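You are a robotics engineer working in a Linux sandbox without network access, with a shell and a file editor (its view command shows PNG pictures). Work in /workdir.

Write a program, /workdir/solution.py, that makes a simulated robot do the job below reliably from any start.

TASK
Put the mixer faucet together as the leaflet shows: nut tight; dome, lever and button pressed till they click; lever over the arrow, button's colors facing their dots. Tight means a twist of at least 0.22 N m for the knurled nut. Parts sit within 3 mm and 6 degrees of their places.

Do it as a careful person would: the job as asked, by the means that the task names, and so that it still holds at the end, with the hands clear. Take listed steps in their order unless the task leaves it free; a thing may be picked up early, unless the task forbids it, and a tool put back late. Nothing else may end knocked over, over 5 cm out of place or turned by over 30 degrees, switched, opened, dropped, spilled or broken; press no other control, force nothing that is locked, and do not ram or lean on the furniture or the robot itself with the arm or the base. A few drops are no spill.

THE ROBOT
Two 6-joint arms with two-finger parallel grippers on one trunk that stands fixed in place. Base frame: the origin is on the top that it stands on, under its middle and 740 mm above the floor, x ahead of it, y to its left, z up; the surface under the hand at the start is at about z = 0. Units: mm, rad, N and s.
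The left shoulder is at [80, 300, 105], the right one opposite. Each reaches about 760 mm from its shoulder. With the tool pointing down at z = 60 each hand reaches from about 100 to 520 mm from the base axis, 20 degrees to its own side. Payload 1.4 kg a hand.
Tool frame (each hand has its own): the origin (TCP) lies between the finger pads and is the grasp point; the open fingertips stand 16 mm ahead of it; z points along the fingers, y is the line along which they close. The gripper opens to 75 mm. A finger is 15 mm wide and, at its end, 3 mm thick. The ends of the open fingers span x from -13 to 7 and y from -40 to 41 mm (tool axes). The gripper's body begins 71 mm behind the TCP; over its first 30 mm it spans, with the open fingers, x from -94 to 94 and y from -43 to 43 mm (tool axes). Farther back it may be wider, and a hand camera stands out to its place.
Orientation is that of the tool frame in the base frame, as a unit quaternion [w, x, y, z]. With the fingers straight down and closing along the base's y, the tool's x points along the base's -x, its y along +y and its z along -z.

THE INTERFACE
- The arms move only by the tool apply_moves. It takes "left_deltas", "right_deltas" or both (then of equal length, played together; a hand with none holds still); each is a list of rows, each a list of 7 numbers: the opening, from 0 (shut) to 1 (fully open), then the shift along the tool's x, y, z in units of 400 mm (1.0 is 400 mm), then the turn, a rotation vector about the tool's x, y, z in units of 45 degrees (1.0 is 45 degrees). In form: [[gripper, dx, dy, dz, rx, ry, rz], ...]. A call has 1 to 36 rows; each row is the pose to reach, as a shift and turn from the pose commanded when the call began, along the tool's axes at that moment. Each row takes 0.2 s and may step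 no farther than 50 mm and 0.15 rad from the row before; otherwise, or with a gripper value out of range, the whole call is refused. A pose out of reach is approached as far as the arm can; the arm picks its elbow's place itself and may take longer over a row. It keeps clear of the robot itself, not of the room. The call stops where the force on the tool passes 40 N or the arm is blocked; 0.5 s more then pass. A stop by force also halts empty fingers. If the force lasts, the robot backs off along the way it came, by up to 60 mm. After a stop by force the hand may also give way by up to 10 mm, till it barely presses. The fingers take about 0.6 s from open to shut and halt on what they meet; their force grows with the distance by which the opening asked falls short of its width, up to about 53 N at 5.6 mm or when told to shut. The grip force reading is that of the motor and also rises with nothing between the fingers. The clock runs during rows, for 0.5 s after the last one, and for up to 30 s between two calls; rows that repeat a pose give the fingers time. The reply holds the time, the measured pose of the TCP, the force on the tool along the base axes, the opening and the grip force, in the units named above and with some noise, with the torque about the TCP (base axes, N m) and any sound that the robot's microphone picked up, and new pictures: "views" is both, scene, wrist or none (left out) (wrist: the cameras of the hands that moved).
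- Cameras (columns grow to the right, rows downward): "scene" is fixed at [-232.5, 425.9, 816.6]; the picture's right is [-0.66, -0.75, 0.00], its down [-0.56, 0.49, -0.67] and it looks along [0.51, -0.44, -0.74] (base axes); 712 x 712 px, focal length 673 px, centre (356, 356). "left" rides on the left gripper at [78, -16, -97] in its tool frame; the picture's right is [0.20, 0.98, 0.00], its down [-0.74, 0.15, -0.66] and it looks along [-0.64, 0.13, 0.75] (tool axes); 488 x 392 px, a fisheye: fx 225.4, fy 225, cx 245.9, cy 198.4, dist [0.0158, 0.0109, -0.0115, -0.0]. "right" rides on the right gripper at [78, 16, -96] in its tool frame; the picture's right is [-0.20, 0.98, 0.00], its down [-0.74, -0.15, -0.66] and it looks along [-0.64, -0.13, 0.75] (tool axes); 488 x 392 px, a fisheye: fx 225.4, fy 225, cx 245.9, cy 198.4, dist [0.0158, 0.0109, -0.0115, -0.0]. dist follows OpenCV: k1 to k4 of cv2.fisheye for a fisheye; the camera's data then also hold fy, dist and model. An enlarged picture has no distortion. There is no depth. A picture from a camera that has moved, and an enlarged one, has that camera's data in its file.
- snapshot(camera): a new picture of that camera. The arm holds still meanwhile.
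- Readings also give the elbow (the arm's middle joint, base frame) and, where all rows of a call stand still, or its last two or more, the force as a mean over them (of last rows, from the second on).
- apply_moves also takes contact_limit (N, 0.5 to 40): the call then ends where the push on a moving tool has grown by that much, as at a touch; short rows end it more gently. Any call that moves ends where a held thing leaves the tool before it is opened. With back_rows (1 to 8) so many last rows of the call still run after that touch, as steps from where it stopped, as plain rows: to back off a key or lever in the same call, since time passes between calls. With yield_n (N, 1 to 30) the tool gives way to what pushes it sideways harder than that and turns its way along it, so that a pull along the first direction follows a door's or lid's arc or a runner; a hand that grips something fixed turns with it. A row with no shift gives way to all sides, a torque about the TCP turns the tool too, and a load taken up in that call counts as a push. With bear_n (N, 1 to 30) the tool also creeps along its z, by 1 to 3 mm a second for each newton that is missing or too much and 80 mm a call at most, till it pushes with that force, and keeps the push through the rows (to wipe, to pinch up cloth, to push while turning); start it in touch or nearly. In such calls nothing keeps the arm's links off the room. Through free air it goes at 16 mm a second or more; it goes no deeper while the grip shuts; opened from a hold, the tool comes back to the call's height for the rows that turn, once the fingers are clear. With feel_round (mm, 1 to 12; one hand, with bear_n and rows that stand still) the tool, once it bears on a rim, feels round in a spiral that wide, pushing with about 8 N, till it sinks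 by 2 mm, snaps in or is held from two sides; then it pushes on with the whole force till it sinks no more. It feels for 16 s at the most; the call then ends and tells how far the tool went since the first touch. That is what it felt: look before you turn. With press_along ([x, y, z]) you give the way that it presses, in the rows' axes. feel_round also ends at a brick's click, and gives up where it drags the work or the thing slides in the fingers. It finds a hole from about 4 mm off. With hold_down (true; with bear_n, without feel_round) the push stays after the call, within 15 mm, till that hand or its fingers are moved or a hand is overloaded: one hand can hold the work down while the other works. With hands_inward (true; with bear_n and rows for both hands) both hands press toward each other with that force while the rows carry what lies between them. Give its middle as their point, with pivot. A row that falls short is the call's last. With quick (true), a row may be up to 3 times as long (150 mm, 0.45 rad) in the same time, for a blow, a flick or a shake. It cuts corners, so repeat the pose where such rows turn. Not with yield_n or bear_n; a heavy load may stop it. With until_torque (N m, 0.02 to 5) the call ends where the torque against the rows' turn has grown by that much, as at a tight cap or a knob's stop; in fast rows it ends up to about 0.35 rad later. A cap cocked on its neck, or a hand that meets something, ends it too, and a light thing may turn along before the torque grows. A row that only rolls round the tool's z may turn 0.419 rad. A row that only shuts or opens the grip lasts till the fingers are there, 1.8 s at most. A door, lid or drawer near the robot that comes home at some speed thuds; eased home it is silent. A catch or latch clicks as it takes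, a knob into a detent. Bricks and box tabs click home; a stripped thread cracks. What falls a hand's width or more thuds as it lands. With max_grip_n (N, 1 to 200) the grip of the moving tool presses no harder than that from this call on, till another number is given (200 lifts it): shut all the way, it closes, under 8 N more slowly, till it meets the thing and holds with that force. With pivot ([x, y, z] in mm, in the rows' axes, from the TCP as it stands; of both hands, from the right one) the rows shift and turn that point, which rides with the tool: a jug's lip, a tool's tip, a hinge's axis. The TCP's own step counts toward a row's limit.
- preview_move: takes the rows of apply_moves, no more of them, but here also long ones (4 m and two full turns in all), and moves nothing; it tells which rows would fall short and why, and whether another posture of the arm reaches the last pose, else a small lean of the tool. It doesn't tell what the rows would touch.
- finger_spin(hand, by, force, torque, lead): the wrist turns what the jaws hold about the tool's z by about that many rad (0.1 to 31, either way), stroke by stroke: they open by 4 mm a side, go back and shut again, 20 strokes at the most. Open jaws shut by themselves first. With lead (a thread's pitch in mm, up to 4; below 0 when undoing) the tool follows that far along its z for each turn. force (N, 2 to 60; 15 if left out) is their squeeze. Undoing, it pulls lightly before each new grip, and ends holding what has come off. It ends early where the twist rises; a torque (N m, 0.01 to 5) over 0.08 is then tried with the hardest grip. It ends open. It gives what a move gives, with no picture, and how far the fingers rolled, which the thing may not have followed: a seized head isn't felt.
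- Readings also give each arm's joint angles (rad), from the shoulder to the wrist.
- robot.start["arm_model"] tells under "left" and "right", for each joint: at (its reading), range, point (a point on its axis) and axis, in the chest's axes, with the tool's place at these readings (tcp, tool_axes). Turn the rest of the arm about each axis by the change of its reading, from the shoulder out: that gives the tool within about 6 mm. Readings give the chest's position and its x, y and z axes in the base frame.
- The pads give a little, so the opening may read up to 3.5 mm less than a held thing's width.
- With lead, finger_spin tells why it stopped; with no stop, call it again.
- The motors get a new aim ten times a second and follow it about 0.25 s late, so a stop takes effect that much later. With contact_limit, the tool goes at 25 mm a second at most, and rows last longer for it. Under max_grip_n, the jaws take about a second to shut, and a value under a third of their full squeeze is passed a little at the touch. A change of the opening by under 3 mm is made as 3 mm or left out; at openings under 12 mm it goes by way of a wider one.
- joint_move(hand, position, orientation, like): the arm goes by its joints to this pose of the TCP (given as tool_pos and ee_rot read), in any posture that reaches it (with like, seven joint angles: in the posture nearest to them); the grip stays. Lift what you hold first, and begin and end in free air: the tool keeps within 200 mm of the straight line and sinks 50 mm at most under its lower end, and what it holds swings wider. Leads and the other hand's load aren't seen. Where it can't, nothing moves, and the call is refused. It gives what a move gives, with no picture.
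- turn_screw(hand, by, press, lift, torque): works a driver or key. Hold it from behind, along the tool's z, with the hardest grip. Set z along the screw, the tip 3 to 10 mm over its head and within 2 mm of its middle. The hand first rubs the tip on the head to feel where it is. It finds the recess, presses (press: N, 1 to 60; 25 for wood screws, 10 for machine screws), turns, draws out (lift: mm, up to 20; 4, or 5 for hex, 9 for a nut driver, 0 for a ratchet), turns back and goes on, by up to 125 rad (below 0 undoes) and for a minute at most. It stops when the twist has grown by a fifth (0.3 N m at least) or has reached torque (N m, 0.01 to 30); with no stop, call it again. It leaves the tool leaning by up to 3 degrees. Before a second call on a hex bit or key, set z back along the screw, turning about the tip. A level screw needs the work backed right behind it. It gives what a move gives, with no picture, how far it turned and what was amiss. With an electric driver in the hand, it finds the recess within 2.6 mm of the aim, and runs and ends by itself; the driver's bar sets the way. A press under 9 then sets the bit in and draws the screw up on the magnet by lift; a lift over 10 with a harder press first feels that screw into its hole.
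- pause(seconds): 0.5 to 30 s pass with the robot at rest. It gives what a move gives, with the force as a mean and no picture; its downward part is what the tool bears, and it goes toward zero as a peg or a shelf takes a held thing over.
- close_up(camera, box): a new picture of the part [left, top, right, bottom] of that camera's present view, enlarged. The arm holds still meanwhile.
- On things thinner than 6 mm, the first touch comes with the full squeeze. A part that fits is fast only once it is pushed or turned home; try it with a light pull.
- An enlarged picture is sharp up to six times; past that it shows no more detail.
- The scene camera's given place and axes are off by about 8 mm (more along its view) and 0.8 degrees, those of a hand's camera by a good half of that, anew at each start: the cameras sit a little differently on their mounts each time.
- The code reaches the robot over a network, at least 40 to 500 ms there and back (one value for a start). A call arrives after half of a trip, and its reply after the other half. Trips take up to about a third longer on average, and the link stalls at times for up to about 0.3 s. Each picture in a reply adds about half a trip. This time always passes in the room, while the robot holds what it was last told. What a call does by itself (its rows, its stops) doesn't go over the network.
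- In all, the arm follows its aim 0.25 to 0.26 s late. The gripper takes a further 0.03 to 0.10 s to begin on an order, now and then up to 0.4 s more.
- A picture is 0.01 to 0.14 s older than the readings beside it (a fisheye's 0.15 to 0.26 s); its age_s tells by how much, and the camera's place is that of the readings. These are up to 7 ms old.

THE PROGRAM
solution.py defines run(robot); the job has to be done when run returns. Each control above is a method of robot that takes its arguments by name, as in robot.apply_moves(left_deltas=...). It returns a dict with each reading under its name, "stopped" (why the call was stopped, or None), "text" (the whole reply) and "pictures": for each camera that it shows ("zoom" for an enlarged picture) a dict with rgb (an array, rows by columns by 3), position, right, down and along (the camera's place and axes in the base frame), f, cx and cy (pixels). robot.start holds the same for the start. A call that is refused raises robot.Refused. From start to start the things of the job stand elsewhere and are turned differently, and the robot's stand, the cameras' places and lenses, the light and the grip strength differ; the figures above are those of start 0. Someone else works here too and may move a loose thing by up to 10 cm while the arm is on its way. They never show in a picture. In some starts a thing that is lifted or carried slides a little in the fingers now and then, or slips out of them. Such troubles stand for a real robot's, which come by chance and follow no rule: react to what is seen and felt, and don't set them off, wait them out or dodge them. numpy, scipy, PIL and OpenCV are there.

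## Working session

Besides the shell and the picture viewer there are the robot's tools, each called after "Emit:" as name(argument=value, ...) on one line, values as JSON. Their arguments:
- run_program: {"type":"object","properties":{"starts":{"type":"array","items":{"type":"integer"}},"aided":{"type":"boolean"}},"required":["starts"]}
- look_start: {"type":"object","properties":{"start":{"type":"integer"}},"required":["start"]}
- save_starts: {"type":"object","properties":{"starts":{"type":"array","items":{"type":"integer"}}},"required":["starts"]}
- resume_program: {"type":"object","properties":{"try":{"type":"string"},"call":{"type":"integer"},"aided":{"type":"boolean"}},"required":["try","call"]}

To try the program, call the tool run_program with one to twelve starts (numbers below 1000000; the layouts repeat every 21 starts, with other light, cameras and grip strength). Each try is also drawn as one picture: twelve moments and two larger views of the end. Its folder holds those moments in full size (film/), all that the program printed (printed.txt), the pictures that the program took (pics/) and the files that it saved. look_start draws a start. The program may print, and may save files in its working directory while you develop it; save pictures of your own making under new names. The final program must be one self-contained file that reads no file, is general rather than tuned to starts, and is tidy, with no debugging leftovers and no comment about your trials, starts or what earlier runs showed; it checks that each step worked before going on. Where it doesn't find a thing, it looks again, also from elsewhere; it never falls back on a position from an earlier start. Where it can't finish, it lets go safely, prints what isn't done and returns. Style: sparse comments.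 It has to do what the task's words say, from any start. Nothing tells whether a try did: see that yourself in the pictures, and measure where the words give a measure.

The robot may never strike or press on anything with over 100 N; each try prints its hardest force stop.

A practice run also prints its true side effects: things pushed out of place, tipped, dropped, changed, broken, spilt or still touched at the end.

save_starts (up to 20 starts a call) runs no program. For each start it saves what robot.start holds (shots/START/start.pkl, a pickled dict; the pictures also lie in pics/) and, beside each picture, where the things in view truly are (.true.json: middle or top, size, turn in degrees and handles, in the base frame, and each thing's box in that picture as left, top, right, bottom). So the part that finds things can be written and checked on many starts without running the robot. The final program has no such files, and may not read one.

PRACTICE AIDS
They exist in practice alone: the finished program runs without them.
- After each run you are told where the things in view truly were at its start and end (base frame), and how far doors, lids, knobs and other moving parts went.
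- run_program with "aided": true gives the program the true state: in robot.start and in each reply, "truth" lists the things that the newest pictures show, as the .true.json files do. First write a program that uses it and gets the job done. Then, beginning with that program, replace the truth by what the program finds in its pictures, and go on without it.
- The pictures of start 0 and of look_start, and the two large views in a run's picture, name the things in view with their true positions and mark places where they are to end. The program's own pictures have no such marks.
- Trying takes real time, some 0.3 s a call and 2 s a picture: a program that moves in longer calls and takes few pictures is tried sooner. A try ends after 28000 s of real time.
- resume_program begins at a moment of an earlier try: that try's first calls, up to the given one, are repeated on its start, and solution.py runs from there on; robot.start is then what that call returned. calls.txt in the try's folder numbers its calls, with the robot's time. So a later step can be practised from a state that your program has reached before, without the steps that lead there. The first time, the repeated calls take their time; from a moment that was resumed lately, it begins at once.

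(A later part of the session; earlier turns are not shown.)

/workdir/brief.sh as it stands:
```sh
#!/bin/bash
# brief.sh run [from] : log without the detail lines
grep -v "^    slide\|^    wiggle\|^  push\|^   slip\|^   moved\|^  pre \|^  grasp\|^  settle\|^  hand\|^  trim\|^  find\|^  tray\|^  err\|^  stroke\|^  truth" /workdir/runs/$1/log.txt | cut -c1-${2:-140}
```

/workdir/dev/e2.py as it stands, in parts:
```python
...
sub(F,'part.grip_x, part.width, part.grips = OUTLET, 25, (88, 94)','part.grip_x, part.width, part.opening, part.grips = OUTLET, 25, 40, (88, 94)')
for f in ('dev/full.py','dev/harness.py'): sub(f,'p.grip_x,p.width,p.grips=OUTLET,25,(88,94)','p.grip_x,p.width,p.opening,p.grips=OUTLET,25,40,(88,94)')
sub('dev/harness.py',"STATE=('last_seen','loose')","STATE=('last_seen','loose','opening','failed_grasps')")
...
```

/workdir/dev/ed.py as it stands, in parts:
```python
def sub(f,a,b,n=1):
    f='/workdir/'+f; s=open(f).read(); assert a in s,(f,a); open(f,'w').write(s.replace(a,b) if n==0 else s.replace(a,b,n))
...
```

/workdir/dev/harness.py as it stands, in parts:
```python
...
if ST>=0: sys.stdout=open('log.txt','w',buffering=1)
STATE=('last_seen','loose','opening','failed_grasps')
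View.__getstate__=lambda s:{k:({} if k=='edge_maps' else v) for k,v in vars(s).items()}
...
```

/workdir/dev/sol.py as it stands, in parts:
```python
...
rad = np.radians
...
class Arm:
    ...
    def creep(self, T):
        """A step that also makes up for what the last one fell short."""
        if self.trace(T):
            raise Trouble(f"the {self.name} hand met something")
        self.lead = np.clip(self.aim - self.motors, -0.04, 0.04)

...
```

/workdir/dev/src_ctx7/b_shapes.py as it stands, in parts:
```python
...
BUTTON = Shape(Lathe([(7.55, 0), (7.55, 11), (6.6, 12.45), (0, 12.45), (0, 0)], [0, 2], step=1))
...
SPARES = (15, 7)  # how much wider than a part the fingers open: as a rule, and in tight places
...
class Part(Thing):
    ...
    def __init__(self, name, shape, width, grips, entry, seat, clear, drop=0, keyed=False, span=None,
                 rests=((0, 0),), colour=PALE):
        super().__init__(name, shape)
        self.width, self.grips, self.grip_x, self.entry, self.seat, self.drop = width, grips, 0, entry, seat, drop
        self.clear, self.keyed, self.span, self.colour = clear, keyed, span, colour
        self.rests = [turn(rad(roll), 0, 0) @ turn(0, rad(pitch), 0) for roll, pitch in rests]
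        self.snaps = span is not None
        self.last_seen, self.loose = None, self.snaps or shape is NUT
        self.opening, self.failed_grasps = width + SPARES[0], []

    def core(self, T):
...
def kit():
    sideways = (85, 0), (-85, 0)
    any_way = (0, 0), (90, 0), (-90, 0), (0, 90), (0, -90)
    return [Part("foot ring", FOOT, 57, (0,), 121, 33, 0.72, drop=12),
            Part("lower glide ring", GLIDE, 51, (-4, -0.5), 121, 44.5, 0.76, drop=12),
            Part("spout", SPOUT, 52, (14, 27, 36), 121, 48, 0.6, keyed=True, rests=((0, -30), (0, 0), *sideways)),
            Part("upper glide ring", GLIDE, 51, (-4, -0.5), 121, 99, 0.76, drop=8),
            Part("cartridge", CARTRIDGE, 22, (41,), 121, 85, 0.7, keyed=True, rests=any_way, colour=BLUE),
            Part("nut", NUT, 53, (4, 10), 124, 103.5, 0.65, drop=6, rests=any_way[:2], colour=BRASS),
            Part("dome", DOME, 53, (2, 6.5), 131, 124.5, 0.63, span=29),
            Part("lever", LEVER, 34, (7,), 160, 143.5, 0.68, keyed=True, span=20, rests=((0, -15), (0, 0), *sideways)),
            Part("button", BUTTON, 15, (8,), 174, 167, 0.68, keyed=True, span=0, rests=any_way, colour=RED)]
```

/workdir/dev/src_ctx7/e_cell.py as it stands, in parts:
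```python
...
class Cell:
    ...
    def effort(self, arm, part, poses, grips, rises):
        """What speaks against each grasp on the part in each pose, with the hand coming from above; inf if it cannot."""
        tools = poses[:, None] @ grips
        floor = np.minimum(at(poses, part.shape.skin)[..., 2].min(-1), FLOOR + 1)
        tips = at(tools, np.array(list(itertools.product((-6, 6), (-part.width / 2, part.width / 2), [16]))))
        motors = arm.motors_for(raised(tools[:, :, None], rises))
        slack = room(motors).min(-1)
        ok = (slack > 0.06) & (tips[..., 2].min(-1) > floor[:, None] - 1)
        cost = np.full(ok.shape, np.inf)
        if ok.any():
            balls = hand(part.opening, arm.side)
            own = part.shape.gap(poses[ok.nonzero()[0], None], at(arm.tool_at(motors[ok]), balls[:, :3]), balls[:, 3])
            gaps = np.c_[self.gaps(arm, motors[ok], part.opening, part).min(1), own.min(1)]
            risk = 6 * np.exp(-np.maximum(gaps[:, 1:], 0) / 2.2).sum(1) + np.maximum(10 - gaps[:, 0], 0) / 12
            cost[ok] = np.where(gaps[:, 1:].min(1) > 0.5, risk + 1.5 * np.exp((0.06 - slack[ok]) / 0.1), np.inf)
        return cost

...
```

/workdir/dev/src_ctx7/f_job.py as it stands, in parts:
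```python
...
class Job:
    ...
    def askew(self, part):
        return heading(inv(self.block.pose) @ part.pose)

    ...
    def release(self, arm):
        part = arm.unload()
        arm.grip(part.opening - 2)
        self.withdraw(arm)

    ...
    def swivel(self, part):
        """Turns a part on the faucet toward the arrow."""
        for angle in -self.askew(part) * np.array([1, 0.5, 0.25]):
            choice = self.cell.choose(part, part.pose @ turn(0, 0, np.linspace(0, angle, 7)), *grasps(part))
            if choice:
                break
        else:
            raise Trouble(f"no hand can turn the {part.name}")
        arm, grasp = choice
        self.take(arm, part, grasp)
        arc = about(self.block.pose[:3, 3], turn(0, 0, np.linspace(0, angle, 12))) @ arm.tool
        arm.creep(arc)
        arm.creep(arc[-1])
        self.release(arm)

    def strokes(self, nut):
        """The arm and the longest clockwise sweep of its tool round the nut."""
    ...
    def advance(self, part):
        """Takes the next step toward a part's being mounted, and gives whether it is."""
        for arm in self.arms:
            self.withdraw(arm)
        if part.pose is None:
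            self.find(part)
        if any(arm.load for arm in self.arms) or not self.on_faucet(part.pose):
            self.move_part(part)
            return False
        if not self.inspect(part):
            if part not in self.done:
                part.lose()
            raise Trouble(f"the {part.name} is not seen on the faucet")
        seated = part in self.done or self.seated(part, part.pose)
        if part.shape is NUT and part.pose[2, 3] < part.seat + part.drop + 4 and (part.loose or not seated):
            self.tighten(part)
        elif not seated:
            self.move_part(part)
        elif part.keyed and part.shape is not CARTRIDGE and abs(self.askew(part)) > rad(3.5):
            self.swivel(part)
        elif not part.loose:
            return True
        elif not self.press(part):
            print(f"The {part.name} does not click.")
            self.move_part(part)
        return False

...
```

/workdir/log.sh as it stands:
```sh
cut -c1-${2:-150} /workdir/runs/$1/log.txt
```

```bash
cd /workdir; ./log.sh 032_start4 170 | sed -n '/hover dome/,/done lever/p'
```

```text
== CKPT call 398 t=899.2 real=1467 wait=787 pics=95 hover dome
  trim [ 0.3  -0.18 -0.31]
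   slip 0.91 0.92 [ 0.11  0.05 -0.05] [ 0.07 -0.1   0.54]
  hand #51 dome: [ -1.07   1.17 142.66] yaw 30.1 tilt 0.2 score 0.92
   moved in hand [-0.05 -0.03  0.  ] [-0.    0.03  0.  ]
  settle [-0.32  0.01 -0.92] [ -0.02  -0.18 133.08] yaw 29.9 tilt 0.1
    slide 127.1 [ -0.14  -1.57 130.17] yaw 29.9 tilt 0.3 [0.1 0.5 4. ]
    slide 125.5 [ -0.54  -1.11 129.84] yaw 29.9 tilt 0.3 [0.3 0.5 6.1]
    wiggle 0 [2. 0.] 6.0 [0. 0.] [  0.72  -1.52 129.88] yaw 29.9 tilt 0.7 [-3.4 -2.3  1.4]
    wiggle 1 [-1.94  0.92] 7.1 [0.47 0.4 ] [ -2.24   0.19 129.73] yaw 29.7 tilt 1.0 [0.9 0.3 4.1]
    wiggle 2 [ 1.46 -1.78] 7.1 [0.65 0.56] [  1.21  -1.89 129.86] yaw 30.1 tilt 0.3 [-1.4  0.3  4.3]
    wiggle 3 [-0.6   2.38] 7.4 [0.81 0.54] [ -1.72   1.01 129.78] yaw 29.7 tilt 1.1 [-1.8 -4.   1.9]
    wiggle 4 [-0.51 -2.55] 7.8 [1.24 0.9 ] [  1.04  -1.73 130.01] yaw 30.3 tilt 0.8 [-0.5  1.8  5.6]
    wiggle 5 [1.64 2.21] 8.1 [0.86 0.6 ] [  0.42   0.92 128.88] yaw 30.0 tilt 1.2 [-3.5 -3.2  3. ]
    wiggle 6 [-2.56 -1.37] 8.9 [1.32 0.93] [ -0.43  -1.01 124.78] yaw 30.0 tilt 0.7 [1.6 2.8 4. ]
  seat #52 dome: [ -0.45  -0.18 126.24] yaw 26.0 tilt 0.5 score 0.84
  push 3 [ -2.81   0.54 142.82] [ 0.44  0.41 -0.28] [ 0.6 -0.6  3.5] 29.6
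  push 7 [ -3.23   0.88 142.04] [ 0.51  0.49 -0.28] [-0.6 -0.4  5.4] 29.6
  push 11 [ -3.71   0.71 141.53] [ 0.51  0.5  -0.4 ] [-0.4 -0.3  8.1] 29.6
  push 15 [ -3.88   0.72 140.87] [ 0.54  0.7  -0.43] [-0.5 -0.4 10.5] 29.6
  push 19 [ -4.49   0.97 140.29] [ 0.62  0.78 -0.43] [ 0.6 -0.5 15.9] 29.6
   [449] heard: snap
  push 23 [ -4.98   1.12 138.8 ] [ 0.66  0.82 -0.43] [ 0.9 -1.2 20. ] 29.6
  seat #53 dome: [ -0.11   0.03 124.84] yaw 28.2 tilt 0.3 score 0.83
  truth [('me cover', [315.0, 87.0, 134.0], 13.0, 0), ('et block', [315.0, 87.0, 61.0], -90.0, 0)]
== CKPT call 453 t=985.2 real=1556 wait=872 pics=102 done dome
lever left 1.0 spare 15 h 10.0 [  0.    0.  143.5] yaw 0.0 tilt 0.0 lean 29.0
  pre #54 lever: [ -45.72 -247.67    7.07] yaw -35.8 tilt 17.2 score 0.74
  pre #55 lever: [ -42.52 -247.46    7.11] yaw -35.5 tilt 17.8 score 0.71
  pre #56 lever: [ -42.49 -247.78    7.03] yaw -35.7 tilt 17.5 score 0.65
  grasp miss [-0.68 -0.45  0.19] width 32.8 [ 0.1 -0.2  1.6]
   slip 0.62 0.62 [-0.15 -0.04  0.04] [-0.07  0.08  0.01]
  hand #57 lever: [  1.85  -1.11 172.71] yaw -0.3 tilt 1.7 score 0.62
   moved in hand [ 2.35 -0.93 -0.89] [ 0.13 -0.4   0.26]
== CKPT call 469 t=1019.4 real=1584 wait=897 pics=106 hover lever
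  trim [1.27 1.01 0.32]
   slip 0.62 0.61 [-0.35  0.04  0.1 ] [0.2  0.22 0.02]
  hand #58 lever: [  0.26   0.19 172.19] yaw -0.1 tilt 0.7 score 0.61
   moved in hand [ 0.45 -0.09 -0.15] [-0.42 -0.28 -0.  ]
  settle [ 0.23  0.59 -3.76] [  1.5    1.6  159.24] yaw 0.1 tilt 0.5
    slide 153.2 [  1.79   1.49 158.46] yaw 0.2 tilt 1.2 [-0.8 -0.3  2.7]
    wiggle 0 [2. 0.] 6.0 [0. 0.] [  5.33   0.8  156.25] yaw 1.1 tilt 0.0 [-1.8  1.5 -1.1]
    wiggle 1 [-1.94  0.92] 4.8 [-0.62  0.06] [  1.95   0.8  158.1 ] yaw -0.9 tilt 1.5 [ 2.8 -1.1  1. ]
    wiggle 2 [ 1.46 -1.78] 6.5 [-1.4  0.4] [  3.58  -0.75 156.53] yaw 2.7 tilt 0.4 [ 0.   2.3 -1.8]
    wiggle 3 [-0.6   2.38] 6.2 [-1.66  0.39] [  1.42   2.96 158.45] yaw -2.1 tilt 1.7 [ 0.5 -0.8  1.3]
    wiggle 4 [-0.51 -2.55] 6.7 [-1.88  0.52] [ -2.51  -3.4  158.18] yaw 3.5 tilt 0.6 [-0.6  1.5 -1.2]
    wiggle 5 [1.64 2.21] 5.3 [-0.9   1.08] [  3.88   5.53 158.17] yaw -3.7 tilt 0.5 [ 0.3 -1.2  2.2]
    wiggle 6 [-2.56 -1.37] 3.9 [-1.19  0.39] [ -3.71  -0.17 158.15] yaw 4.6 tilt 0.8 [-0.1  1.5 -0.9]
    wiggle 7 [3.05 0.15] 3.0 [-0.47  0.33] [  2.52   3.22 158.38] yaw -4.4 tilt 0.3 [-0.5 -1.3  2. ]
    wiggle 8 [-2.96  1.22] 3.9 [ 0.07 -0.29] [ -2.89   0.86 158.22] yaw 5.7 tilt 1.3 [ 0.   1.4 -0.6]
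    wiggle 9 [ 2.25 -2.48] 3.0 [0.43 0.12] [  2.45   0.87 158.47] yaw -5.5 tilt 0.3 [-0.3 -0.8  0.6]
    wiggle 10 [-1.02  3.35] 4.1 [ 0.76 -0.58] [  0.28   3.18 158.11] yaw 6.1 tilt 1.6 [-0.1  1.6 -1.1]
    wiggle 11 [-0.53 -3.61] 4.7 [ 0.75 -0.23] [ -0.31  -2.36 158.39] yaw -5.8 tilt 0.6 [1.  0.4 2.5]
    wiggle 12 [2.1  3.16] 4.9 [ 1.06 -0.3 ] [  2.69   1.22 158.19] yaw 6.5 tilt 1.6 [-1.2  0.3 -0.1]
    wiggle 13 [-3.38 -2.04] 6.6 [1.27 0.58] [ -2.55  -1.25 158.32] yaw -6.3 tilt 1.3 [ 1.5 -0.5  2.1]
    wiggle 14 [4.08 0.41] 6.3 [1.4  0.64] [  5.98   2.71 156.61] yaw 7.6 tilt 1.1 [-0.8  0.3 -2. ]
    wiggle 15 [-4.01  1.42] 5.7 [1.21 0.26] [  3.43  -0.87 154.09] yaw -6.0 tilt 1.9 [ 3.6 -2.5 -0.6]
    slide 148.1 [  4.29  -0.12 152.35] yaw 0.1 tilt 2.0 [-0.7  0.7 -1.3]
    wiggle 0 [2. 0.] 6.0 [0. 0.] [  4.42   0.24 151.63] yaw 1.6 tilt 2.0 [ 1.2  0.9 -2. ]
    wiggle 1 [-1.94  0.92] 6.8 [-0.35  0.23] [  3.43  -0.02 151.83] yaw -0.6 tilt 2.2 [ 3.7 -2.  -0.1]
    wiggle 2 [ 1.46 -1.78] 9.5 [-1.58  0.81] [  3.54  -0.77 151.69] yaw 3.5 tilt 2.3 [ 2.9  0.8 -2.9]
    wiggle 3 [-0.6   2.38] 9.8 [-1.82  0.81] [  4.75   1.46 152.07] yaw -1.9 tilt 3.1 [ 3.1 -2.9 -0.2]
    wiggle 4 [-0.51 -2.55] 12.2 [-3.04  1.39] [  3.09  -0.99 151.67] yaw 4.2 tilt 3.2 [ 4.6  3.  -4.2]
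    wiggle 5 [1.64 2.21] 13.5 [-3.74  1.23] [  5.25   1.76 151.4 ] yaw -3.3 tilt 3.1 [ 1.7 -4.1 -0.8]
    wiggle 6 [-2.56 -1.37] 14.0 [-4.44  1.66] [  1.31  -0.83 152.17] yaw 4.5 tilt 4.1 [ 5.7  3.6 -3. ]
    wiggle 7 [3.05 0.15] 14.0 [-5.22  1.8 ] [  5.78   1.88 149.41] yaw -4.5 tilt 1.5 [-1.5 -2.8  0.3]
    slide 144.5 [  4.32  -0.2  149.48] yaw 0.1 tilt 1.4 [ 0.8 -0.3  0.3]
    wiggle 0 [2. 0.] 6.0 [0. 0.] [  4.12   0.36 149.48] yaw 1.7 tilt 1.7 [ 2.4 -0.7  0.6]
    wiggle 1 [-1.94  0.92] 6.6 [-0.25  0.19] [  3.53   0.09 148.76] yaw -0.6 tilt 1.9 [ 4.1 -1.8 -0.3]
    wiggle 2 [ 1.46 -1.78] 9.4 [-1.51  0.75] [  3.77  -0.69 148.07] yaw 3.6 tilt 2.1 [ 2.9  2.6 -2.1]
    wiggle 3 [-0.6   2.38] 9.8 [-1.83  0.72] [  4.23   0.78 148.35] yaw -2.0 tilt 3.1 [ 3.5 -2.8  0.7]
    wiggle 4 [-0.51 -2.55] 12.4 [-2.89  1.5 ] [  3.3   -0.95 148.53] yaw 4.0 tilt 3.2 [ 4.6  3.3 -3.9]
    wiggle 5 [1.64 2.21] 13.8 [-3.65  1.32] [  5.06   1.82 148.63] yaw -3.1 tilt 3.5 [ 2.5 -5.3  1.4]
    wiggle 6 [-2.56 -1.37] 14.0 [-4.3   1.74] [  0.71  -0.67 149.61] yaw 4.5 tilt 4.0 [ 5.9  1.7 -3.7]
    wiggle 7 [3.05 0.15] 14.0 [-4.9   1.84] [  5.89   2.15 146.81] yaw -3.9 tilt 1.6 [-1.7 -4.   1.5]
  seat #59 lever: [  2.09   3.09 145.28] yaw -1.5 tilt 5.2 score 0.59
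  push 3 [ -2.18   2.6  175.15] [0.14 0.56 0.08] [ 0.5 -0.6  1.5] 19.8
  push 7 [ -3.1    2.21 174.44] [ 0.11  0.67 -0.09] [ 1.  -0.3  4.2] 19.8
  push 11 [ -3.26   2.18 172.87] [ 0.2   0.89 -0.06] [0.  0.8 7.7] 19.8
  push 15 [ -4.78   1.72 171.97] [ 0.21  1.1  -0.07] [ 1.  -0.2 12.1] 19.8
  push 19 [ -4.98   2.95 170.93] [0.28 1.34 0.05] [ 0.9 -0.6 15. ] 19.5
   [538] heard: snap
  push 23 [ -5.77   3.21 168.86] [0.32 1.69 0.07] [ 1.4 -0.1 18.3] 19.5
  seat #60 lever: [  0.64  -0.12 142.98] yaw -0.3 tilt 0.2 score 0.61
  truth [('et lever', [277.0, 88.0, 159.0], -90.0, 0), ('et block', [315.0, 87.0, 61.0], -90.0, 0)]
== CKPT call 541 t=1143.6 real=1760 wait=1068 pics=113 done lever
```

```bash
cd /workdir; ./log.sh 032_start4 170 | sed -n '/done lever/,$p'; ./log.sh 032_start19 170 | grep -B12 -A12 "slipped out" | cut -c1-170 | head -90
```

```text
== CKPT call 541 t=1143.6 real=1760 wait=1068 pics=113 done lever
button right 5.6 spare 15 h 10.0 [ -20. -210.    4.] yaw 20.0 tilt 0.0 lean 15.0
  pre #61 button: [-205.17 -266.53    1.14] yaw 148.9 tilt 0.1 score 0.93
  pre #62 button: [-201.28 -257.03    1.04] yaw 23.6 tilt 4.9 score 0.19
button: the button is no longer there
  find #63 button: [-131.54 -201.66    2.  ] yaw 148.3 tilt 0.8 score 0.84
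button right 5.3 spare 15 h 10.0 [ -20. -210.    4.] yaw 40.0 tilt 0.0 lean 22.0
  pre #64 button: [-131.52 -200.59    1.29] yaw 148.8 tilt 0.7 score 0.92
  pre #65 button: [-131.53 -199.4     0.01] yaw 148.7 tilt 0.4 score 0.86
  pre #66 button: [-130.6  -199.05   -0.53] yaw 149.0 tilt 0.5 score 0.91
  grasp miss [ 0.56  0.28 -0.48] width 13.5 [-0.5 -0.1  1.6]
   slip 0.98 0.98 [ 0.03 -0.05 -0.05] [ 0.06 -0.01  0.01]
  hand #67 button: [ -23.59 -215.67   72.17] yaw 42.5 tilt 1.0 score 0.98
   moved in hand [-0.97 -0.94 -0.3 ] [ 0.3  -0.01  1.96]
button left 3.8 spare 15 h 11.0 [  0.   0. 167.] yaw 0.0 tilt 0.0 lean 29.0
  pre #68 button: [ -23.3  -211.6     4.34] yaw 37.4 tilt 0.6 score 0.88
  pre #69 button: [ -23.69 -211.82    4.4 ] yaw 37.2 tilt 0.5 score 0.91
  pre #70 button: [ -21.11 -212.06    3.43] yaw 37.4 tilt 0.4 score 0.93
  grasp miss [-0.43  0.85 -1.33] width 13.5 [-0.4  0.4  0. ]
   slip 0.96 0.96 [-0.08  0.11  0.08] [-0.05  0.08 -0.1 ]
  hand #71 button: [  1.48  -1.14 191.05] yaw 3.5 tilt 0.5 score 0.96
   moved in hand [ 1.52 -2.12  0.09] [-0.02 -0.17  3.21]
== CKPT call 593 t=1264.4 real=1870 wait=1159 pics=125 hover button
  trim [0.72 0.95 0.39]
   slip 0.97 0.96 [-0.06  0.08  0.07] [-0.07 -0.03  0.1 ]
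  hand #72 button: [  0.51   0.01 187.57] yaw 0.8 tilt 0.1 score 0.96
   moved in hand [ 0.1  -0.15 -0.13] [ 0.07 -0.08  0.79]
  settle [-0.15  0.16 -0.56] [  0.57   1.11 176.44] yaw -0.0 tilt 0.2
    slide 170.4 [  0.66  -0.05 171.96] yaw -0.2 tilt 0.0 [ 0.6 -0.7  1.6]
    slide 168.0 [  0.54   0.03 167.78] yaw -0.3 tilt 0.5 [ 1.4 -1.6  2.1]
   [606] heard: snap
  seat #73 button: [  0.24   0.24 168.42] yaw -3.9 tilt 1.0 score 0.80
  pre #74 button: [ -0.02  -0.11 168.62] yaw -4.4 tilt 0.6 score 0.81
  pre #75 button: [ -0.29   0.75 169.35] yaw -5.2 tilt 0.3 score 0.91
  pre #76 button: [ -0.06   2.19 169.4 ] yaw -4.9 tilt 0.7 score 0.94
  grasp miss [ 0.    0.26 -0.37] width 13.3 [-1.7  0.3 -0.7]
  seat #77 button: [  0.     0.39 168.63] yaw -0.8 tilt 0.8 score 0.82
  truth [('d button', [315.0, 88.0, 175.0], -91.0, 0), ('et block', [315.0, 87.0, 61.0], -90.0, 0)]
== CKPT call 629 t=1313.1 real=1933 wait=1216 pics=134 done button
  seat #78 spout: [-0.38 -1.01 49.83] yaw 3.3 tilt 2.1 score 0.67
  seat #79 lever: [  0.08   1.9  143.9 ] yaw -0.1 tilt 1.9 score 0.58
The faucet is assembled.
END 1335.1 1951.344111919403
    slide 110.3 [  0.08   0.34 109.51] yaw -0.1 tilt 0.1 [0.6 0.7 0.4]
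    slide 97.5 [-0.48  0.64 97.99] yaw 0.0 tilt 0.1 [0.8 0.7 0.7]
    slide 84.0 [-0.03  0.55 85.17] yaw 0.0 tilt 0.1 [1.6 0.3 0.7]
  seat #38 cartridge: [ 0.37  0.3  84.97] yaw -0.1 tilt 0.6 score 0.82
  truth [('artridge', [313.0, -113.0, 123.0], -90.0, 0), ('et block', [315.0, -113.0, 61.0], -90.0, 0)]
== CKPT call 280 t=719.1 real=1137 wait=490 pics=81 done cartridge
nut right 1.1 spare 15 h 6.0 [  0.    0.  109.5] yaw 0.0 tilt 0.0 lean 22.0
  pre #39 nut: [  61.44 -263.58    3.39] yaw -41.1 tilt 0.9 score 0.66
  pre #40 nut: [  61.82 -263.2     3.19] yaw -41.1 tilt 0.9 score 0.68
  pre #41 nut: [  62.33 -262.86    3.01] yaw -41.1 tilt 1.0 score 0.71
  grasp miss [-0.42 -0.14  0.27] width 52.9 [0.3 0.6 2.4]
   [294] stopped in row 7 (right hand): the held thing left the tool; the commanded pose is now the measured one
nut: the nut slipped out
  find #42 nut: [  53.73 -261.04    3.12] yaw -87.1 tilt 1.0 score 0.76
nut right 1.1 spare 15 h 6.0 [  0.    0.  109.5] yaw -45.0 tilt 0.0 lean 22.0
  pre #43 nut: [  52.8  -260.29    3.47] yaw -87.1 tilt 0.8 score 0.68
  pre #44 nut: [  52.74 -260.23    3.49] yaw -87.1 tilt 0.8 score 0.68
  pre #45 nut: [  52.21 -260.4     3.63] yaw -87.1 tilt 0.9 score 0.71
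  grasp miss [ 0.9   0.04 -1.81] width 52.1 [ 0.9 -0.6  0.6]
   slip 0.68 0.68 [ 0.06  0.21 -0.11] [ 0.1 -0.   0.5]
  hand #46 nut: [  1.12  -1.75 173.36] yaw -45.2 tilt 0.8 score 0.68
   moved in hand [0.42 0.26 0.11] [ 0.6  -0.35  0.  ]
== CKPT call 315 t=784.5 real=1205 wait=548 pics=90 hover nut
  trim [-0.24 -0.03 -0.27]
   slip 0.74 0.74 [-0.01 -0.11  0.06] [-0.05 -0.02  0.04]
--
  push 19 [ -5.29  -1.52 141.23] [-0.5   0.54  0.09] [ 0.1 -0.2 15.3] 28.8
   [440] heard: snap
  push 23 [ -5.37  -3.05 139.13] [-0.55  0.79 -0.03] [ 0.3  0.6 18.9] 28.8
  seat #56 dome: [ -0.25   0.13 124.91] yaw 18.3 tilt 0.4 score 0.90
  truth [('me cover', [315.0, -113.0, 134.0], -10.0, 0), ('et block', [315.0, -113.0, 61.0], -90.0, 0)]
== CKPT call 443 t=1115.5 real=1580 wait=911 pics=107 done dome
lever right 3.3 spare 15 h 9.0 [  -5.   -180.      8.39] yaw 80.0 tilt 15.0 lean 22.0
  pre #57 lever: [ -40.41 -306.19    2.82] yaw 114.1 tilt 0.1 score 0.74
  pre #58 lever: [ -40.83 -306.68    2.31] yaw 114.0 tilt 0.2 score 0.79
  pre #59 lever: [ -39.94 -305.76    2.56] yaw 114.2 tilt 0.4 score 0.80
  grasp miss [-0.49  0.27  0.19] width 33.2 [-0.8 -0.4  2. ]
   [458] stopped in row 9 (right hand): the held thing left the tool; the commanded pose is now the measured one
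lever: the lever slipped out
  find #60 lever: [ -15.49 -238.22   18.41] yaw 86.2 tilt 91.5 score 0.66
  find #61 lever: [ -35.79 -276.13   20.35] yaw -91.6 tilt 90.0 score 0.51
  find #62 lever: [ -13.55 -238.77   17.11] yaw 84.6 tilt 89.2 score 0.78
lever: no hand can move the lever
lever: no hand can move the lever
lever: no hand can move the lever
lever: no hand can move the lever
lever: no hand can move the lever
lever: no hand can move the lever
lever: no hand can move the lever
lever: no hand can move the lever
lever: no hand can move the lever
```

```bash
cd /workdir; ./log.sh 030_start14 170 | grep -B8 -A8 "slipped out"; grep -h "moved in hand" runs/0[23]*/log.txt | python3 -c "
import sys,re,numpy as np
for l in sys.stdin:
    v=np.array(list(map(float,re.findall(r'-?\d+\.\d*',l))))
    if len(v)==6 and (np.linalg.norm(v[:3])>3.5 or np.linalg.norm(v[3:5])>3): print(l.strip())"; sed -n 290,297p runs/032_start19/calls.txt | cut -c1-250; sed -n 455,460p runs/032_start19/calls.txt | cut -c1-250
```

```text
  seat #57 nut: [ -0.77  -0.18 104.67] yaw 50.2 tilt 0.7 score 0.68
  truth [('rled nut', [315.0, 87.0, 118.0], -12.0, 0), ('et block', [315.0, 87.0, 61.0], -90.0, 0)]
== CKPT call 517 t=1106.7 real=1172 wait=1033 pics=108 done nut
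dome right 1.8 [  0.    0.  124.5] yaw 60.0 tilt 0.0 lean 29.0
  pre #58 dome: [  54.83 -401.78    3.96] yaw 6.9 tilt 0.3 score 0.75
  pre #59 dome: [  55.   -402.1     3.75] yaw 6.9 tilt 0.3 score 0.79
  pre #60 dome: [  54.97 -402.42    3.84] yaw 6.9 tilt 0.1 score 0.85
  grasp miss [-0.01  0.59  0.56] width 55.4 [-0.4  0.4  2.3]
dome: the dome slipped out
  tray [  8.86 309.02   0.02] yaw 17.4 tilt 0.0 ['[ 10. 311.   0.] yaw 17.0 tilt 0.0']
  tray [  58.01 -247.05    0.14] yaw 5.7 tilt 0.1 ['[  13. -295.    0.] yaw -3.0 tilt 0.0']
  find #61 dome: [ 166.6  -395.92    5.09] yaw -14.7 tilt 14.0 score 0.75
dome right 1.6 [  0.    0.  124.5] yaw 90.0 tilt 0.0 lean 29.0
  pre #62 dome: [ 165.79 -393.99    6.3 ] yaw -14.8 tilt 13.7 score 0.67
  pre #63 dome: [ 165.5  -394.14    6.03] yaw -14.7 tilt 14.0 score 0.72
  pre #64 dome: [ 165.47 -394.29    5.51] yaw -14.8 tilt 13.6 score 0.80
  grasp miss [ 0.84 -0.03 -0.59] width 51.7 [ 1.6 -0.2  1.4]
moved in hand [ 4.55 -1.78  0.47] [-4.43 -9.55 -4.83]
290 736.6 s apply_moves
291 738.0 s apply_moves
292 739.5 s apply_moves
293 741.1 s apply_moves
294 743.3 s apply_moves
295 744.7 s apply_moves
296 746.7 s apply_moves
297 750.0 s apply_moves
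455 1137.1 s apply_moves
456 1138.7 s apply_moves
457 1141.7 s apply_moves
458 1144.5 s apply_moves
459 1146.1 s apply_moves
460 1148.8 s apply_moves
```

```bash
cd /workdir/dev; python3 - <<'E'
from ed import *
sub('src/b_shapes.py','174, 167, 0.68','174, 168, 0.68')
sub('src/b_shapes.py',"""        self.opening, self.failed_grasps = width + SPARES[0], []
""","""        self.opening, self.failed_grasps, self.leeway = width + SPARES[0], [], rad(3.5 if shape is BUTTON else 2)
""")
sub('src/f_job.py',"abs(self.askew(part)) > rad(3.5):","abs(self.askew(part)) > part.leeway:")
sub('src/f_job.py',"""        arm.creep(arc[-1])
        self.release(arm)
""","""        arm.creep(arc[-1])
        self.release(arm)
        part.leeway = min(part.leeway + rad(0.4), rad(4.5))
""")
sub('src/e_cell.py',"""        tools = poses[:, None] @ grips
""","""        if len(poses) > 1 and len(poses) * len(grips) > 600:
            return np.concatenate([self.effort(arm, part, half, grips, rises) for half in np.array_split(poses, 2)])
        tools = poses[:, None] @ grips
""")
sub('dev/harness.py',"'failed_grasps')","'failed_grasps','leeway')")
E
python3 build.py; for s in 0 14; do python3 k1.py $s | head -1 & done; wait; cat ../solution.py
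```

```text
start 0 sim 740 cpu 36 rss 313
start 14 sim 829 cpu 43 rss 310
import sys; sys.path.insert(0,'/workdir/dev'); from full import run
```

Emit:
run_program(starts=[1,2,3,5,14], aided=true)

```text
start 1: the program ran to its end; ended at 1539 s after 706 calls; force stops 0; side effects: none; picture: runs/033_start1/film.png
truly, at the start (base frame, mm): foot ring middle [276.0, 94.0, 10.0], turned -89.0 degrees; glide ring middle [273.0, 270.0, 15.0], turned -89.0 degrees; glide ring middle [275.0, 182.0, 15.0], turned -89.0 degrees; swivel spout middle [359.0, 200.0, 57.0], turned -179.0 degrees; valve cartridge middle [332.0, -302.0, 42.0], turned 35.0 degrees; knurled nut middle [375.0, -382.0, 18.0], turned -65.0 degrees; dome cover middle [362.0, -486.0, 13.0], turned -90.0 degrees; faucet lever middle [243.0, -450.0, 17.0], turned 55.0 degrees; hot and cold button middle [247.0, -522.0, 11.0], turned 51.0 degrees; parts tray middle [317.0, 183.0, 37.0], turned -89.0 degrees; parts tray middle [320.0, -398.0, 11.0], turned -90.0 degrees; leaflet middle [572.0, -195.0, 133.0], turned -85.0 degrees; faucet block middle [315.0, -113.0, 61.0], turned -90.0 degrees
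truly, at the end (base frame, mm): foot ring middle [315.0, -113.0, 38.0], turned -114.0 degrees; glide ring middle [315.0, -113.0, 46.0], turned -160.0 degrees; glide ring middle [314.0, -113.0, 101.0], turned -148.0 degrees; swivel spout middle [254.0, -114.0, 100.0], turned -90.0 degrees; knurled nut middle [315.0, -113.0, 118.0], turned -56.0 degrees; dome cover middle [315.0, -113.0, 134.0], turned -16.0 degrees; faucet lever middle [277.0, -114.0, 159.0], turned -89.0 degrees; hot and cold button middle [315.0, -113.0, 174.0], turned -87.0 degrees; parts tray middle [320.0, -398.0, 11.0], turned -90.0 degrees; parts tray middle [317.0, 183.0, 37.0], turned -89.0 degrees; faucet block middle [315.0, -113.0, 61.0], turned -90.0 degrees; leaflet middle [572.0, -195.0, 133.0], turned -85.0 degrees

start 2: the program ran to its end; ended at 961 s after 558 calls; force stops 0; side effects: none; picture: runs/033_start2/film.png
truly, at the start (base frame, mm): foot ring middle [294.0, 77.0, 10.0], turned -88.0 degrees; glide ring middle [288.0, 253.0, 15.0], turned -88.0 degrees; glide ring middle [157.0, 306.0, 2.0], turned -25.0 degrees; swivel spout middle [385.0, 150.0, 32.0], turned -81.0 degrees; valve cartridge middle [339.0, -323.0, 42.0], turned 143.0 degrees; knurled nut middle [357.0, -435.0, 18.0], turned -92.0 degrees; dome cover middle [354.0, -523.0, 13.0], turned -92.0 degrees; faucet lever middle [258.0, -447.0, 16.0], turned -23.0 degrees; hot and cold button middle [191.0, -450.0, 7.0], turned 81.0 degrees; parts tray middle [333.0, 167.0, 37.0], turned -88.0 degrees; parts tray middle [315.0, -434.0, 11.0], turned -92.0 degrees; faucet block middle [315.0, -163.0, 61.0], turned -90.0 degrees
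truly, at the end (base frame, mm): foot ring middle [315.0, -163.0, 39.0], turned -135.0 degrees; glide ring middle [288.0, 253.0, 15.0], turned -88.0 degrees; glide ring middle [157.0, 306.0, 2.0], turned -25.0 degrees; swivel spout middle [385.0, 150.0, 32.0], turned -81.0 degrees; valve cartridge middle [339.0, -323.0, 42.0], turned 143.0 degrees; knurled nut middle [357.0, -435.0, 18.0], turned -92.0 degrees; dome cover middle [354.0, -523.0, 13.0], turned -92.0 degrees; faucet lever middle [258.0, -447.0, 16.0], turned -23.0 degrees; hot and cold button middle [191.0, -450.0, 7.0], turned 81.0 degrees; parts tray middle [315.0, -434.0, 11.0], turned -92.0 degrees; parts tray middle [333.0, 167.0, 37.0], turned -88.0 degrees; faucet block middle [315.0, -163.0, 61.0], turned -90.0 degrees; leaflet middle [559.0, -213.0, 133.0], turned -88.0 degrees

start 3: the program ran to its end; ended at 1213 s after 613 calls; force stops 0; side effects: none; picture: runs/033_start3/film.png
truly, at the start (base frame, mm): foot ring middle [247.0, 360.0, 6.0], turned -166.0 degrees; glide ring middle [261.0, 237.0, 15.0], turned -94.0 degrees; glide ring middle [254.0, 149.0, 15.0], turned -94.0 degrees; swivel spout middle [374.0, 232.0, 31.0], turned 155.0 degrees; valve cartridge middle [321.0, -295.0, 42.0], turned 83.0 degrees; knurled nut middle [339.0, -394.0, 18.0], turned -177.0 degrees; dome cover middle [373.0, -489.0, 13.0], turned -123.0 degrees; faucet lever middle [278.0, -451.0, 19.0], turned 0.0 degrees; hot and cold button middle [226.0, -447.0, 7.0], turned 46.0 degrees; parts tray middle [296.0, 146.0, 37.0], turned -94.0 degrees; parts tray middle [320.0, -398.0, 11.0], turned -90.0 degrees; leaflet middle [560.0, -61.0, 133.0], turned -89.0 degrees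; faucet block middle [315.0, -113.0, 61.0], turned -90.0 degrees
truly, at the end (base frame, mm): foot ring middle [315.0, -113.0, 38.0], turned 167.0 degrees; glide ring middle [315.0, -113.0, 46.0], turned -163.0 degrees; glide ring middle [314.0, -113.0, 101.0], turned -142.0 degrees; swivel spout middle [255.0, -111.0, 100.0], turned -92.0 degrees; knurled nut middle [315.0, -113.0, 118.0], turned -169.0 degrees; dome cover middle [315.0, -113.0, 134.0], turned -80.0 degrees; faucet lever middle [277.0, -113.0, 159.0], turned -91.0 degrees; hot and cold button middle [315.0, -113.0, 174.0], turned -86.0 degrees; parts tray middle [322.0, -398.0, 11.0], turned -90.0 degrees; parts tray middle [294.0, 147.0, 37.0], turned -94.0 degrees; faucet block middle [315.0, -113.0, 61.0], turned -90.0 degrees

start 5: the program ran to its end; ended at 1468 s after 711 calls; force stops 0; side effects: none; picture: runs/033_start5/film.png
truly, at the start (base frame, mm): glide ring middle [294.0, 380.0, 15.0], turned -90.0 degrees; glide ring middle [293.0, 292.0, 15.0], turned -90.0 degrees; swivel spout middle [377.0, 307.0, 57.0], turned 180.0 degrees; valve cartridge middle [302.0, -189.0, 42.0], turned 145.0 degrees; knurled nut middle [357.0, -277.0, 18.0], turned -162.0 degrees; dome cover middle [376.0, -400.0, 13.0], turned 89.0 degrees; faucet lever middle [273.0, -371.0, 15.0], turned -70.0 degrees; hot and cold button middle [173.0, -227.0, 7.0], turned -64.0 degrees; parts tray middle [335.0, 292.0, 37.0], turned -90.0 degrees; parts tray middle [320.0, -298.0, 11.0], turned -90.0 degrees; leaflet middle [556.0, -89.0, 133.0], turned -79.0 degrees; faucet block middle [315.0, -13.0, 61.0], turned -90.0 degrees
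truly, at the end (base frame, mm): glide ring middle [315.0, -13.0, 101.0], turned -110.0 degrees; glide ring middle [315.0, -13.0, 46.0], turned -122.0 degrees; swivel spout middle [255.0, -12.0, 100.0], turned -91.0 degrees; dome cover middle [315.0, -13.0, 134.0], turned 161.0 degrees; faucet lever middle [278.0, -12.0, 159.0], turned -90.0 degrees; hot and cold button middle [315.0, -12.0, 177.0], turned -99.0 degrees; parts tray middle [335.0, 292.0, 37.0], turned -90.0 degrees; parts tray middle [323.0, -301.0, 11.0], turned -89.0 degrees

start 14: the program ran to its end; ended at 1340 s after 679 calls; force stops 0; side effects: none; picture: runs/033_start14/film.png
truly, at the start (base frame, mm): foot ring middle [206.0, 394.0, 6.0], turned 20.0 degrees; glide ring middle [259.0, 469.0, 15.0], turned -73.0 degrees; glide ring middle [285.0, 385.0, 15.0], turned -73.0 degrees; swivel spout middle [380.0, 422.0, 32.0], turned -171.0 degrees; valve cartridge middle [314.0, -161.0, 42.0], turned 86.0 degrees; knurled nut middle [370.0, -211.0, 18.0], turned -93.0 degrees; dome cover middle [370.0, -315.0, 13.0], turned 45.0 degrees; faucet lever middle [122.0, -91.0, 9.0], turned -140.0 degrees; hot and cold button middle [142.0, -178.0, 7.0], turned 3.0 degrees; parts tray middle [325.0, 398.0, 37.0], turned -73.0 degrees; parts tray middle [328.0, -208.0, 11.0], turned -93.0 degrees; faucet block middle [315.0, 87.0, 61.0], turned -90.0 degrees; leaflet middle [573.0, 119.0, 133.0], turned -86.0 degrees
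truly, at the end (base frame, mm): foot ring middle [315.0, 87.0, 38.0], turned 76.0 degrees; glide ring middle [315.0, 87.0, 46.0], turned -151.0 degrees; glide ring middle [314.0, 87.0, 101.0], turned -91.0 degrees; swivel spout middle [255.0, 88.0, 100.0], turned -91.0 degrees; knurled nut middle [315.0, 87.0, 118.0], turned -53.0 degrees; dome cover middle [315.0, 87.0, 134.0], turned 166.0 degrees; faucet lever middle [278.0, 88.0, 159.0], turned -90.0 degrees; hot and cold button middle [315.0, 87.0, 174.0], turned -91.0 degrees; parts tray middle [324.0, 397.0, 37.0], turned -73.0 degrees; parts tray middle [328.0, -208.0, 11.0], turned -93.0 degrees; faucet block middle [315.0, 87.0, 61.0], turned -90.0 degrees
```

```bash
cd /workdir; for s in 1 3 14; do echo "=== $s"; ./brief.sh 033_start$s 120 | grep -v "CKPT.*\(hover\|done\)\|torque grew" ; done
```

```text
=== 1
left arm calibrated to 0.4 mm
right arm calibrated to 0.4 mm
== CKPT call 45 t=110.4 real=83 wait=71 pics=22 rss=332 calibrated
== CKPT call 87 t=298.4 real=266 wait=172 pics=40 rss=384 found
foot ring left 2.2 spare 15 h 4.0 [ 0.  0. 45.] yaw 15.0 tilt 0.0 lean 43.0
  seat #14 foot ring: [-0.22 -0.42 33.51] yaw 14.6 tilt 0.6 score 0.68
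lower glide ring left 2.2 spare 15 h -2.0 [ 0.   0.  56.5] yaw -165.0 tilt 0.0 lean 22.0
  seat #20 lower glide ring: [-0.36  0.07 44.47] yaw -170.2 tilt 0.9 score 0.73
spout left 1.7 spare 15 h 17.0 [ 0.  0. 48.] yaw 0.0 tilt 0.0 lean 29.0
  seat #26 spout: [ 1.02  0.48 48.32] yaw -0.6 tilt 2.1 score 0.72
upper glide ring left 2.4 spare 15 h 2.0 [  0.   0. 107.] yaw -150.0 tilt 0.0 lean 29.0
  seat #32 upper glide ring: [-0.2  -0.81 99.13] yaw -151.6 tilt 1.5 score 0.69
cartridge right 4.0 spare 15 h 43.0 [ 0.  0. 85.] yaw 0.0 tilt 0.0 lean 22.0
  seat #38 cartridge: [ 0.98  0.06 84.54] yaw 0.6 tilt 0.8 score 0.82
nut right 1.1 spare 15 h 6.0 [  0.    0.  109.5] yaw 45.0 tilt 0.0 lean 22.0
  seat #44 nut: [ -0.51   0.   109.09] yaw 42.0 tilt 0.7 score 0.61
  seat #45 nut: [ -0.26   0.02 104.44] yaw 44.4 tilt 0.8 score 0.63
dome right 1.7 spare 15 h 9.0 [  0.    0.  124.5] yaw 15.0 tilt 0.0 lean 22.0
  seat #51 dome: [  0.02   0.01 126.01] yaw 18.9 tilt 0.4 score 0.83
   [416] heard: snap
  seat #52 dome: [ -0.21   0.08 124.74] yaw 19.0 tilt 0.5 score 0.88
lever right 3.1 spare 15 h 9.0 [-140.   -315.      4.39] yaw 0.0 tilt 15.0 lean 15.0
lever right 0.9 spare 15 h 9.0 [  0.    0.  143.5] yaw 0.0 tilt 0.0 lean 22.0
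  seat #62 lever: [  1.01   0.86 144.95] yaw 1.6 tilt 2.5 score 0.61
   [508] heard: snap
  seat #63 lever: [  0.19   0.09 143.46] yaw 1.9 tilt 0.4 score 0.63
button right 5.5 spare 15 h 10.0 [  0.   0. 168.] yaw 0.0 tilt 0.0 lean 22.0
  seat #69 button: [ -1.21  -0.46 170.26] yaw 11.9 tilt 10.4 score 0.51
  seat #70 button: [ -0.69  -0.09 169.74] yaw 7.1 tilt 12.1 score 0.46
  seat #71 button: [  0.1   -0.72 170.26] yaw 3.8 tilt 20.1 score 0.66
button left 5.2 spare 15 h 12.0 [  0.   0. 168.] yaw 0.0 tilt 0.0 lean 36.0
  seat #77 button: [  0.05   0.42 168.5 ] yaw -5.1 tilt 0.9 score 0.81
   [596] heard: snap
button: the fingers missed the button
  seat #81 button: [  0.44   0.71 167.72] yaw -6.9 tilt 3.6 score 0.74
  seat #82 button: [  0.57   0.39 167.75] yaw -7.9 tilt 3.3 score 0.74
  seat #86 button: [  0.6    0.22 167.93] yaw -0.2 tilt 4.2 score 0.71
The button does not click.
button right 6.8 spare 15 h 12.0 [  0.   0. 168.] yaw 0.0 tilt 0.0 lean 36.0
   [656] heard: pop
  seat #92 button: [ -0.36   0.33 169.02] yaw 3.2 tilt 1.9 score 0.73
   [684] heard: snap
  seat #93 button: [  0.19   0.51 167.39] yaw 2.5 tilt 2.4 score 0.71
  seat #94 spout: [ 0.38  1.44 49.64] yaw -0.7 tilt 2.7 score 0.73
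  seat #95 lever: [  0.02  -0.87 143.6 ] yaw 0.5 tilt 1.2 score 0.56
  seat #96 lever: [ -0.3    0.2  143.71] yaw 1.8 tilt 0.5 score 0.56
  seat #97 lever: [ -0.41   0.24 143.74] yaw 1.6 tilt 0.5 score 0.56
The faucet is assembled.
END 1539.1 1527.8882777690887
=== 3
left arm calibrated to 0.3 mm
right arm calibrated to 0.4 mm
== CKPT call 45 t=114.0 real=95 wait=75 pics=22 rss=342 calibrated
== CKPT call 91 t=292.8 real=284 wait=174 pics=41 rss=410 found
foot ring left 1.7 spare 15 h 4.0 [ 0.  0. 45.] yaw -90.0 tilt 0.0 lean 43.0
  seat #15 foot ring: [-0.17  0.14 33.73] yaw -87.4 tilt 0.9 score 0.63
lower glide ring left 1.9 spare 15 h -1.0 [ 0.   0.  56.5] yaw -60.0 tilt 0.0 lean 29.0
  seat #21 lower glide ring: [ 0.11  0.06 44.62] yaw -62.7 tilt 0.8 score 0.73
spout left 4.5 spare 15 h 18.0 [ 0.  0. 48.] yaw 75.0 tilt 0.0 lean 43.0
  seat #27 spout: [ 0.32  1.17 48.33] yaw 76.6 tilt 1.9 score 0.71
  seat #31 spout: [ 0.88  0.32 48.41] yaw -1.5 tilt 2.2 score 0.72
upper glide ring left 2.4 spare 15 h 2.0 [  0.   0. 107.] yaw -30.0 tilt 0.0 lean 29.0
  seat #37 upper glide ring: [ -0.65  -0.03 100.28] yaw -38.6 tilt 1.7 score 0.72
cartridge right 4.9 spare 15 h 43.0 [  10. -210.    4.] yaw -120.0 tilt 0.0 lean 22.0
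cartridge right 2.4 spare 15 h 44.0 [ 0.  0. 85.] yaw 0.0 tilt 0.0 lean 29.0
  seat #47 cartridge: [-0.08  0.12 84.98] yaw -0.8 tilt 0.5 score 0.77
nut right 1.2 spare 15 h 7.0 [  0.    0.  109.5] yaw -15.0 tilt 0.0 lean 29.0
  seat #53 nut: [  0.11   0.27 108.88] yaw -11.4 tilt 0.4 score 0.64
  seat #54 nut: [ -0.04   0.15 104.33] yaw -5.7 tilt 0.6 score 0.68
dome right 2.1 spare 15 h 9.0 [  0.    0.  124.5] yaw 15.0 tilt 0.0 lean 29.0
   [424] stopped in row 4 (right hand): the held thing left the tool; the commanded pose is now the measured one
dome: the dome slipped out
dome right 1.9 spare 15 h 9.0 [  0.    0.  124.5] yaw -15.0 tilt 0.0 lean 29.0
  seat #64 dome: [ -0.21   0.49 125.87] yaw -16.0 tilt 0.2 score 0.85
   [474] heard: snap
  seat #65 dome: [ -0.1    0.17 124.58] yaw -10.0 tilt 0.5 score 0.82
lever right 2.2 spare 15 h 10.0 [  0.    0.  143.5] yaw 0.0 tilt 0.0 lean 29.0
  seat #71 lever: [  0.63   0.63 145.17] yaw -0.1 tilt 3.0 score 0.64
   [526] heard: snap
  seat #72 lever: [  0.12   0.81 143.1 ] yaw -0.2 tilt 0.6 score 0.65
button right 5.1 spare 15 h 10.0 [ -20. -210.    4.] yaw 60.0 tilt 0.0 lean 22.0
button right 3.1 spare 15 h 11.0 [  0.   0. 168.] yaw 0.0 tilt 0.0 lean 29.0
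  seat #82 button: [  0.31   0.06 168.06] yaw 3.0 tilt 2.4 score 0.68
   [595] heard: snap
  seat #83 button: [  0.31   0.1  167.13] yaw 3.0 tilt 1.1 score 0.72
  seat #84 spout: [ 0.7   1.9  50.05] yaw -0.7 tilt 2.9 score 0.75
  seat #85 spout: [ 0.21  0.27 49.35] yaw -1.6 tilt 2.3 score 0.75
  seat #86 lever: [ -0.01  -0.96 143.64] yaw 1.0 tilt 1.0 score 0.69
The faucet is assembled.
END 1213.0 1270.26522564888
=== 14
left arm calibrated to 0.4 mm
right arm calibrated to 0.2 mm
== CKPT call 50 t=111.0 real=98 wait=76 pics=24 rss=331 calibrated
== CKPT call 94 t=282.6 real=275 wait=168 pics=42 rss=387 found
foot ring left 6.1 spare 15 h 2.0 [ 0.  0. 45.] yaw -105.0 tilt 0.0 lean -20.0
  seat #14 foot ring: [-0.24 -0.29 33.76] yaw -104.4 tilt 0.6 score 0.61
lower glide ring left 1.8 spare 15 h -2.0 [ 0.   0.  56.5] yaw -30.0 tilt 0.0 lean 22.0
  seat #20 lower glide ring: [-0.32 -0.57 44.59] yaw -24.6 tilt 0.9 score 0.72
spout left 3.5 spare 15 h 16.0 [ 0.  0. 48.] yaw 90.0 tilt 0.0 lean 22.0
  seat #26 spout: [ 0.07  0.47 48.85] yaw 89.6 tilt 2.1 score 0.69
  seat #30 spout: [ 0.33 -0.34 49.09] yaw -0.4 tilt 2.1 score 0.67
upper glide ring left 2.3 spare 15 h 2.0 [  0.   0. 107.] yaw 60.0 tilt 0.0 lean 22.0
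  seat #36 upper glide ring: [-1.26  0.55 99.67] yaw 52.2 tilt 1.4 score 0.76
cartridge right 4.8 spare 15 h 43.0 [ -95. -120.    0.] yaw -20.0 tilt 0.0 lean 22.0
cartridge left 2.2 spare 15 h 43.0 [ 0.  0. 85.] yaw 0.0 tilt 0.0 lean 22.0
  seat #46 cartridge: [-0.25  0.4  84.88] yaw 0.4 tilt 0.1 score 0.86
nut right 1.2 spare 15 h 7.0 [  0.    0.  109.5] yaw 30.0 tilt 0.0 lean 29.0
  seat #52 nut: [ -0.14  -0.02 109.04] yaw 28.1 tilt 1.1 score 0.62
  seat #53 nut: [ -0.21   0.23 104.31] yaw 33.0 tilt 0.6 score 0.69
dome right 3.4 spare 15 h 9.0 [  0.    0.  124.5] yaw 45.0 tilt 0.0 lean 29.0
  seat #59 dome: [ -0.34  -0.07 125.99] yaw 43.2 tilt 0.2 score 0.85
   [496] heard: snap
  seat #60 dome: [ -0.03  -0.04 124.69] yaw 40.2 tilt 0.3 score 0.89
lever right 2.4 spare 15 h 9.0 [-170.   -210.      4.39] yaw -120.0 tilt 15.0 lean 22.0
lever left 0.8 spare 15 h 9.0 [  0.    0.  143.5] yaw 0.0 tilt 0.0 lean 22.0
  seat #70 lever: [  0.58   0.76 145.99] yaw 0.6 tilt 3.4 score 0.63
   [576] heard: snap
  seat #71 lever: [  0.01   0.84 144.03] yaw 0.2 tilt 0.2 score 0.56
  seat #72 lever: [  0.48  -0.29 143.53] yaw -0.6 tilt 1.1 score 0.60
button right 4.1 spare 15 h 11.0 [  0.   0. 168.] yaw 0.0 tilt 0.0 lean 29.0
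  seat #78 button: [  0.6    1.04 168.42] yaw 3.1 tilt 0.6 score 0.79
   [645] heard: snap
  seat #79 button: [  1.04  -0.27 167.08] yaw 4.9 tilt 1.8 score 0.79
  seat #83 button: [  0.52   0.24 167.42] yaw -1.1 tilt 0.7 score 0.78
  seat #84 spout: [-0.16  0.12 48.82] yaw 0.5 tilt 1.5 score 0.64
  seat #85 lever: [  0.29   0.44 143.99] yaw -1.3 tilt 0.6 score 0.71
The faucet is assembled.
END 1339.8 1391.1089541912079
```

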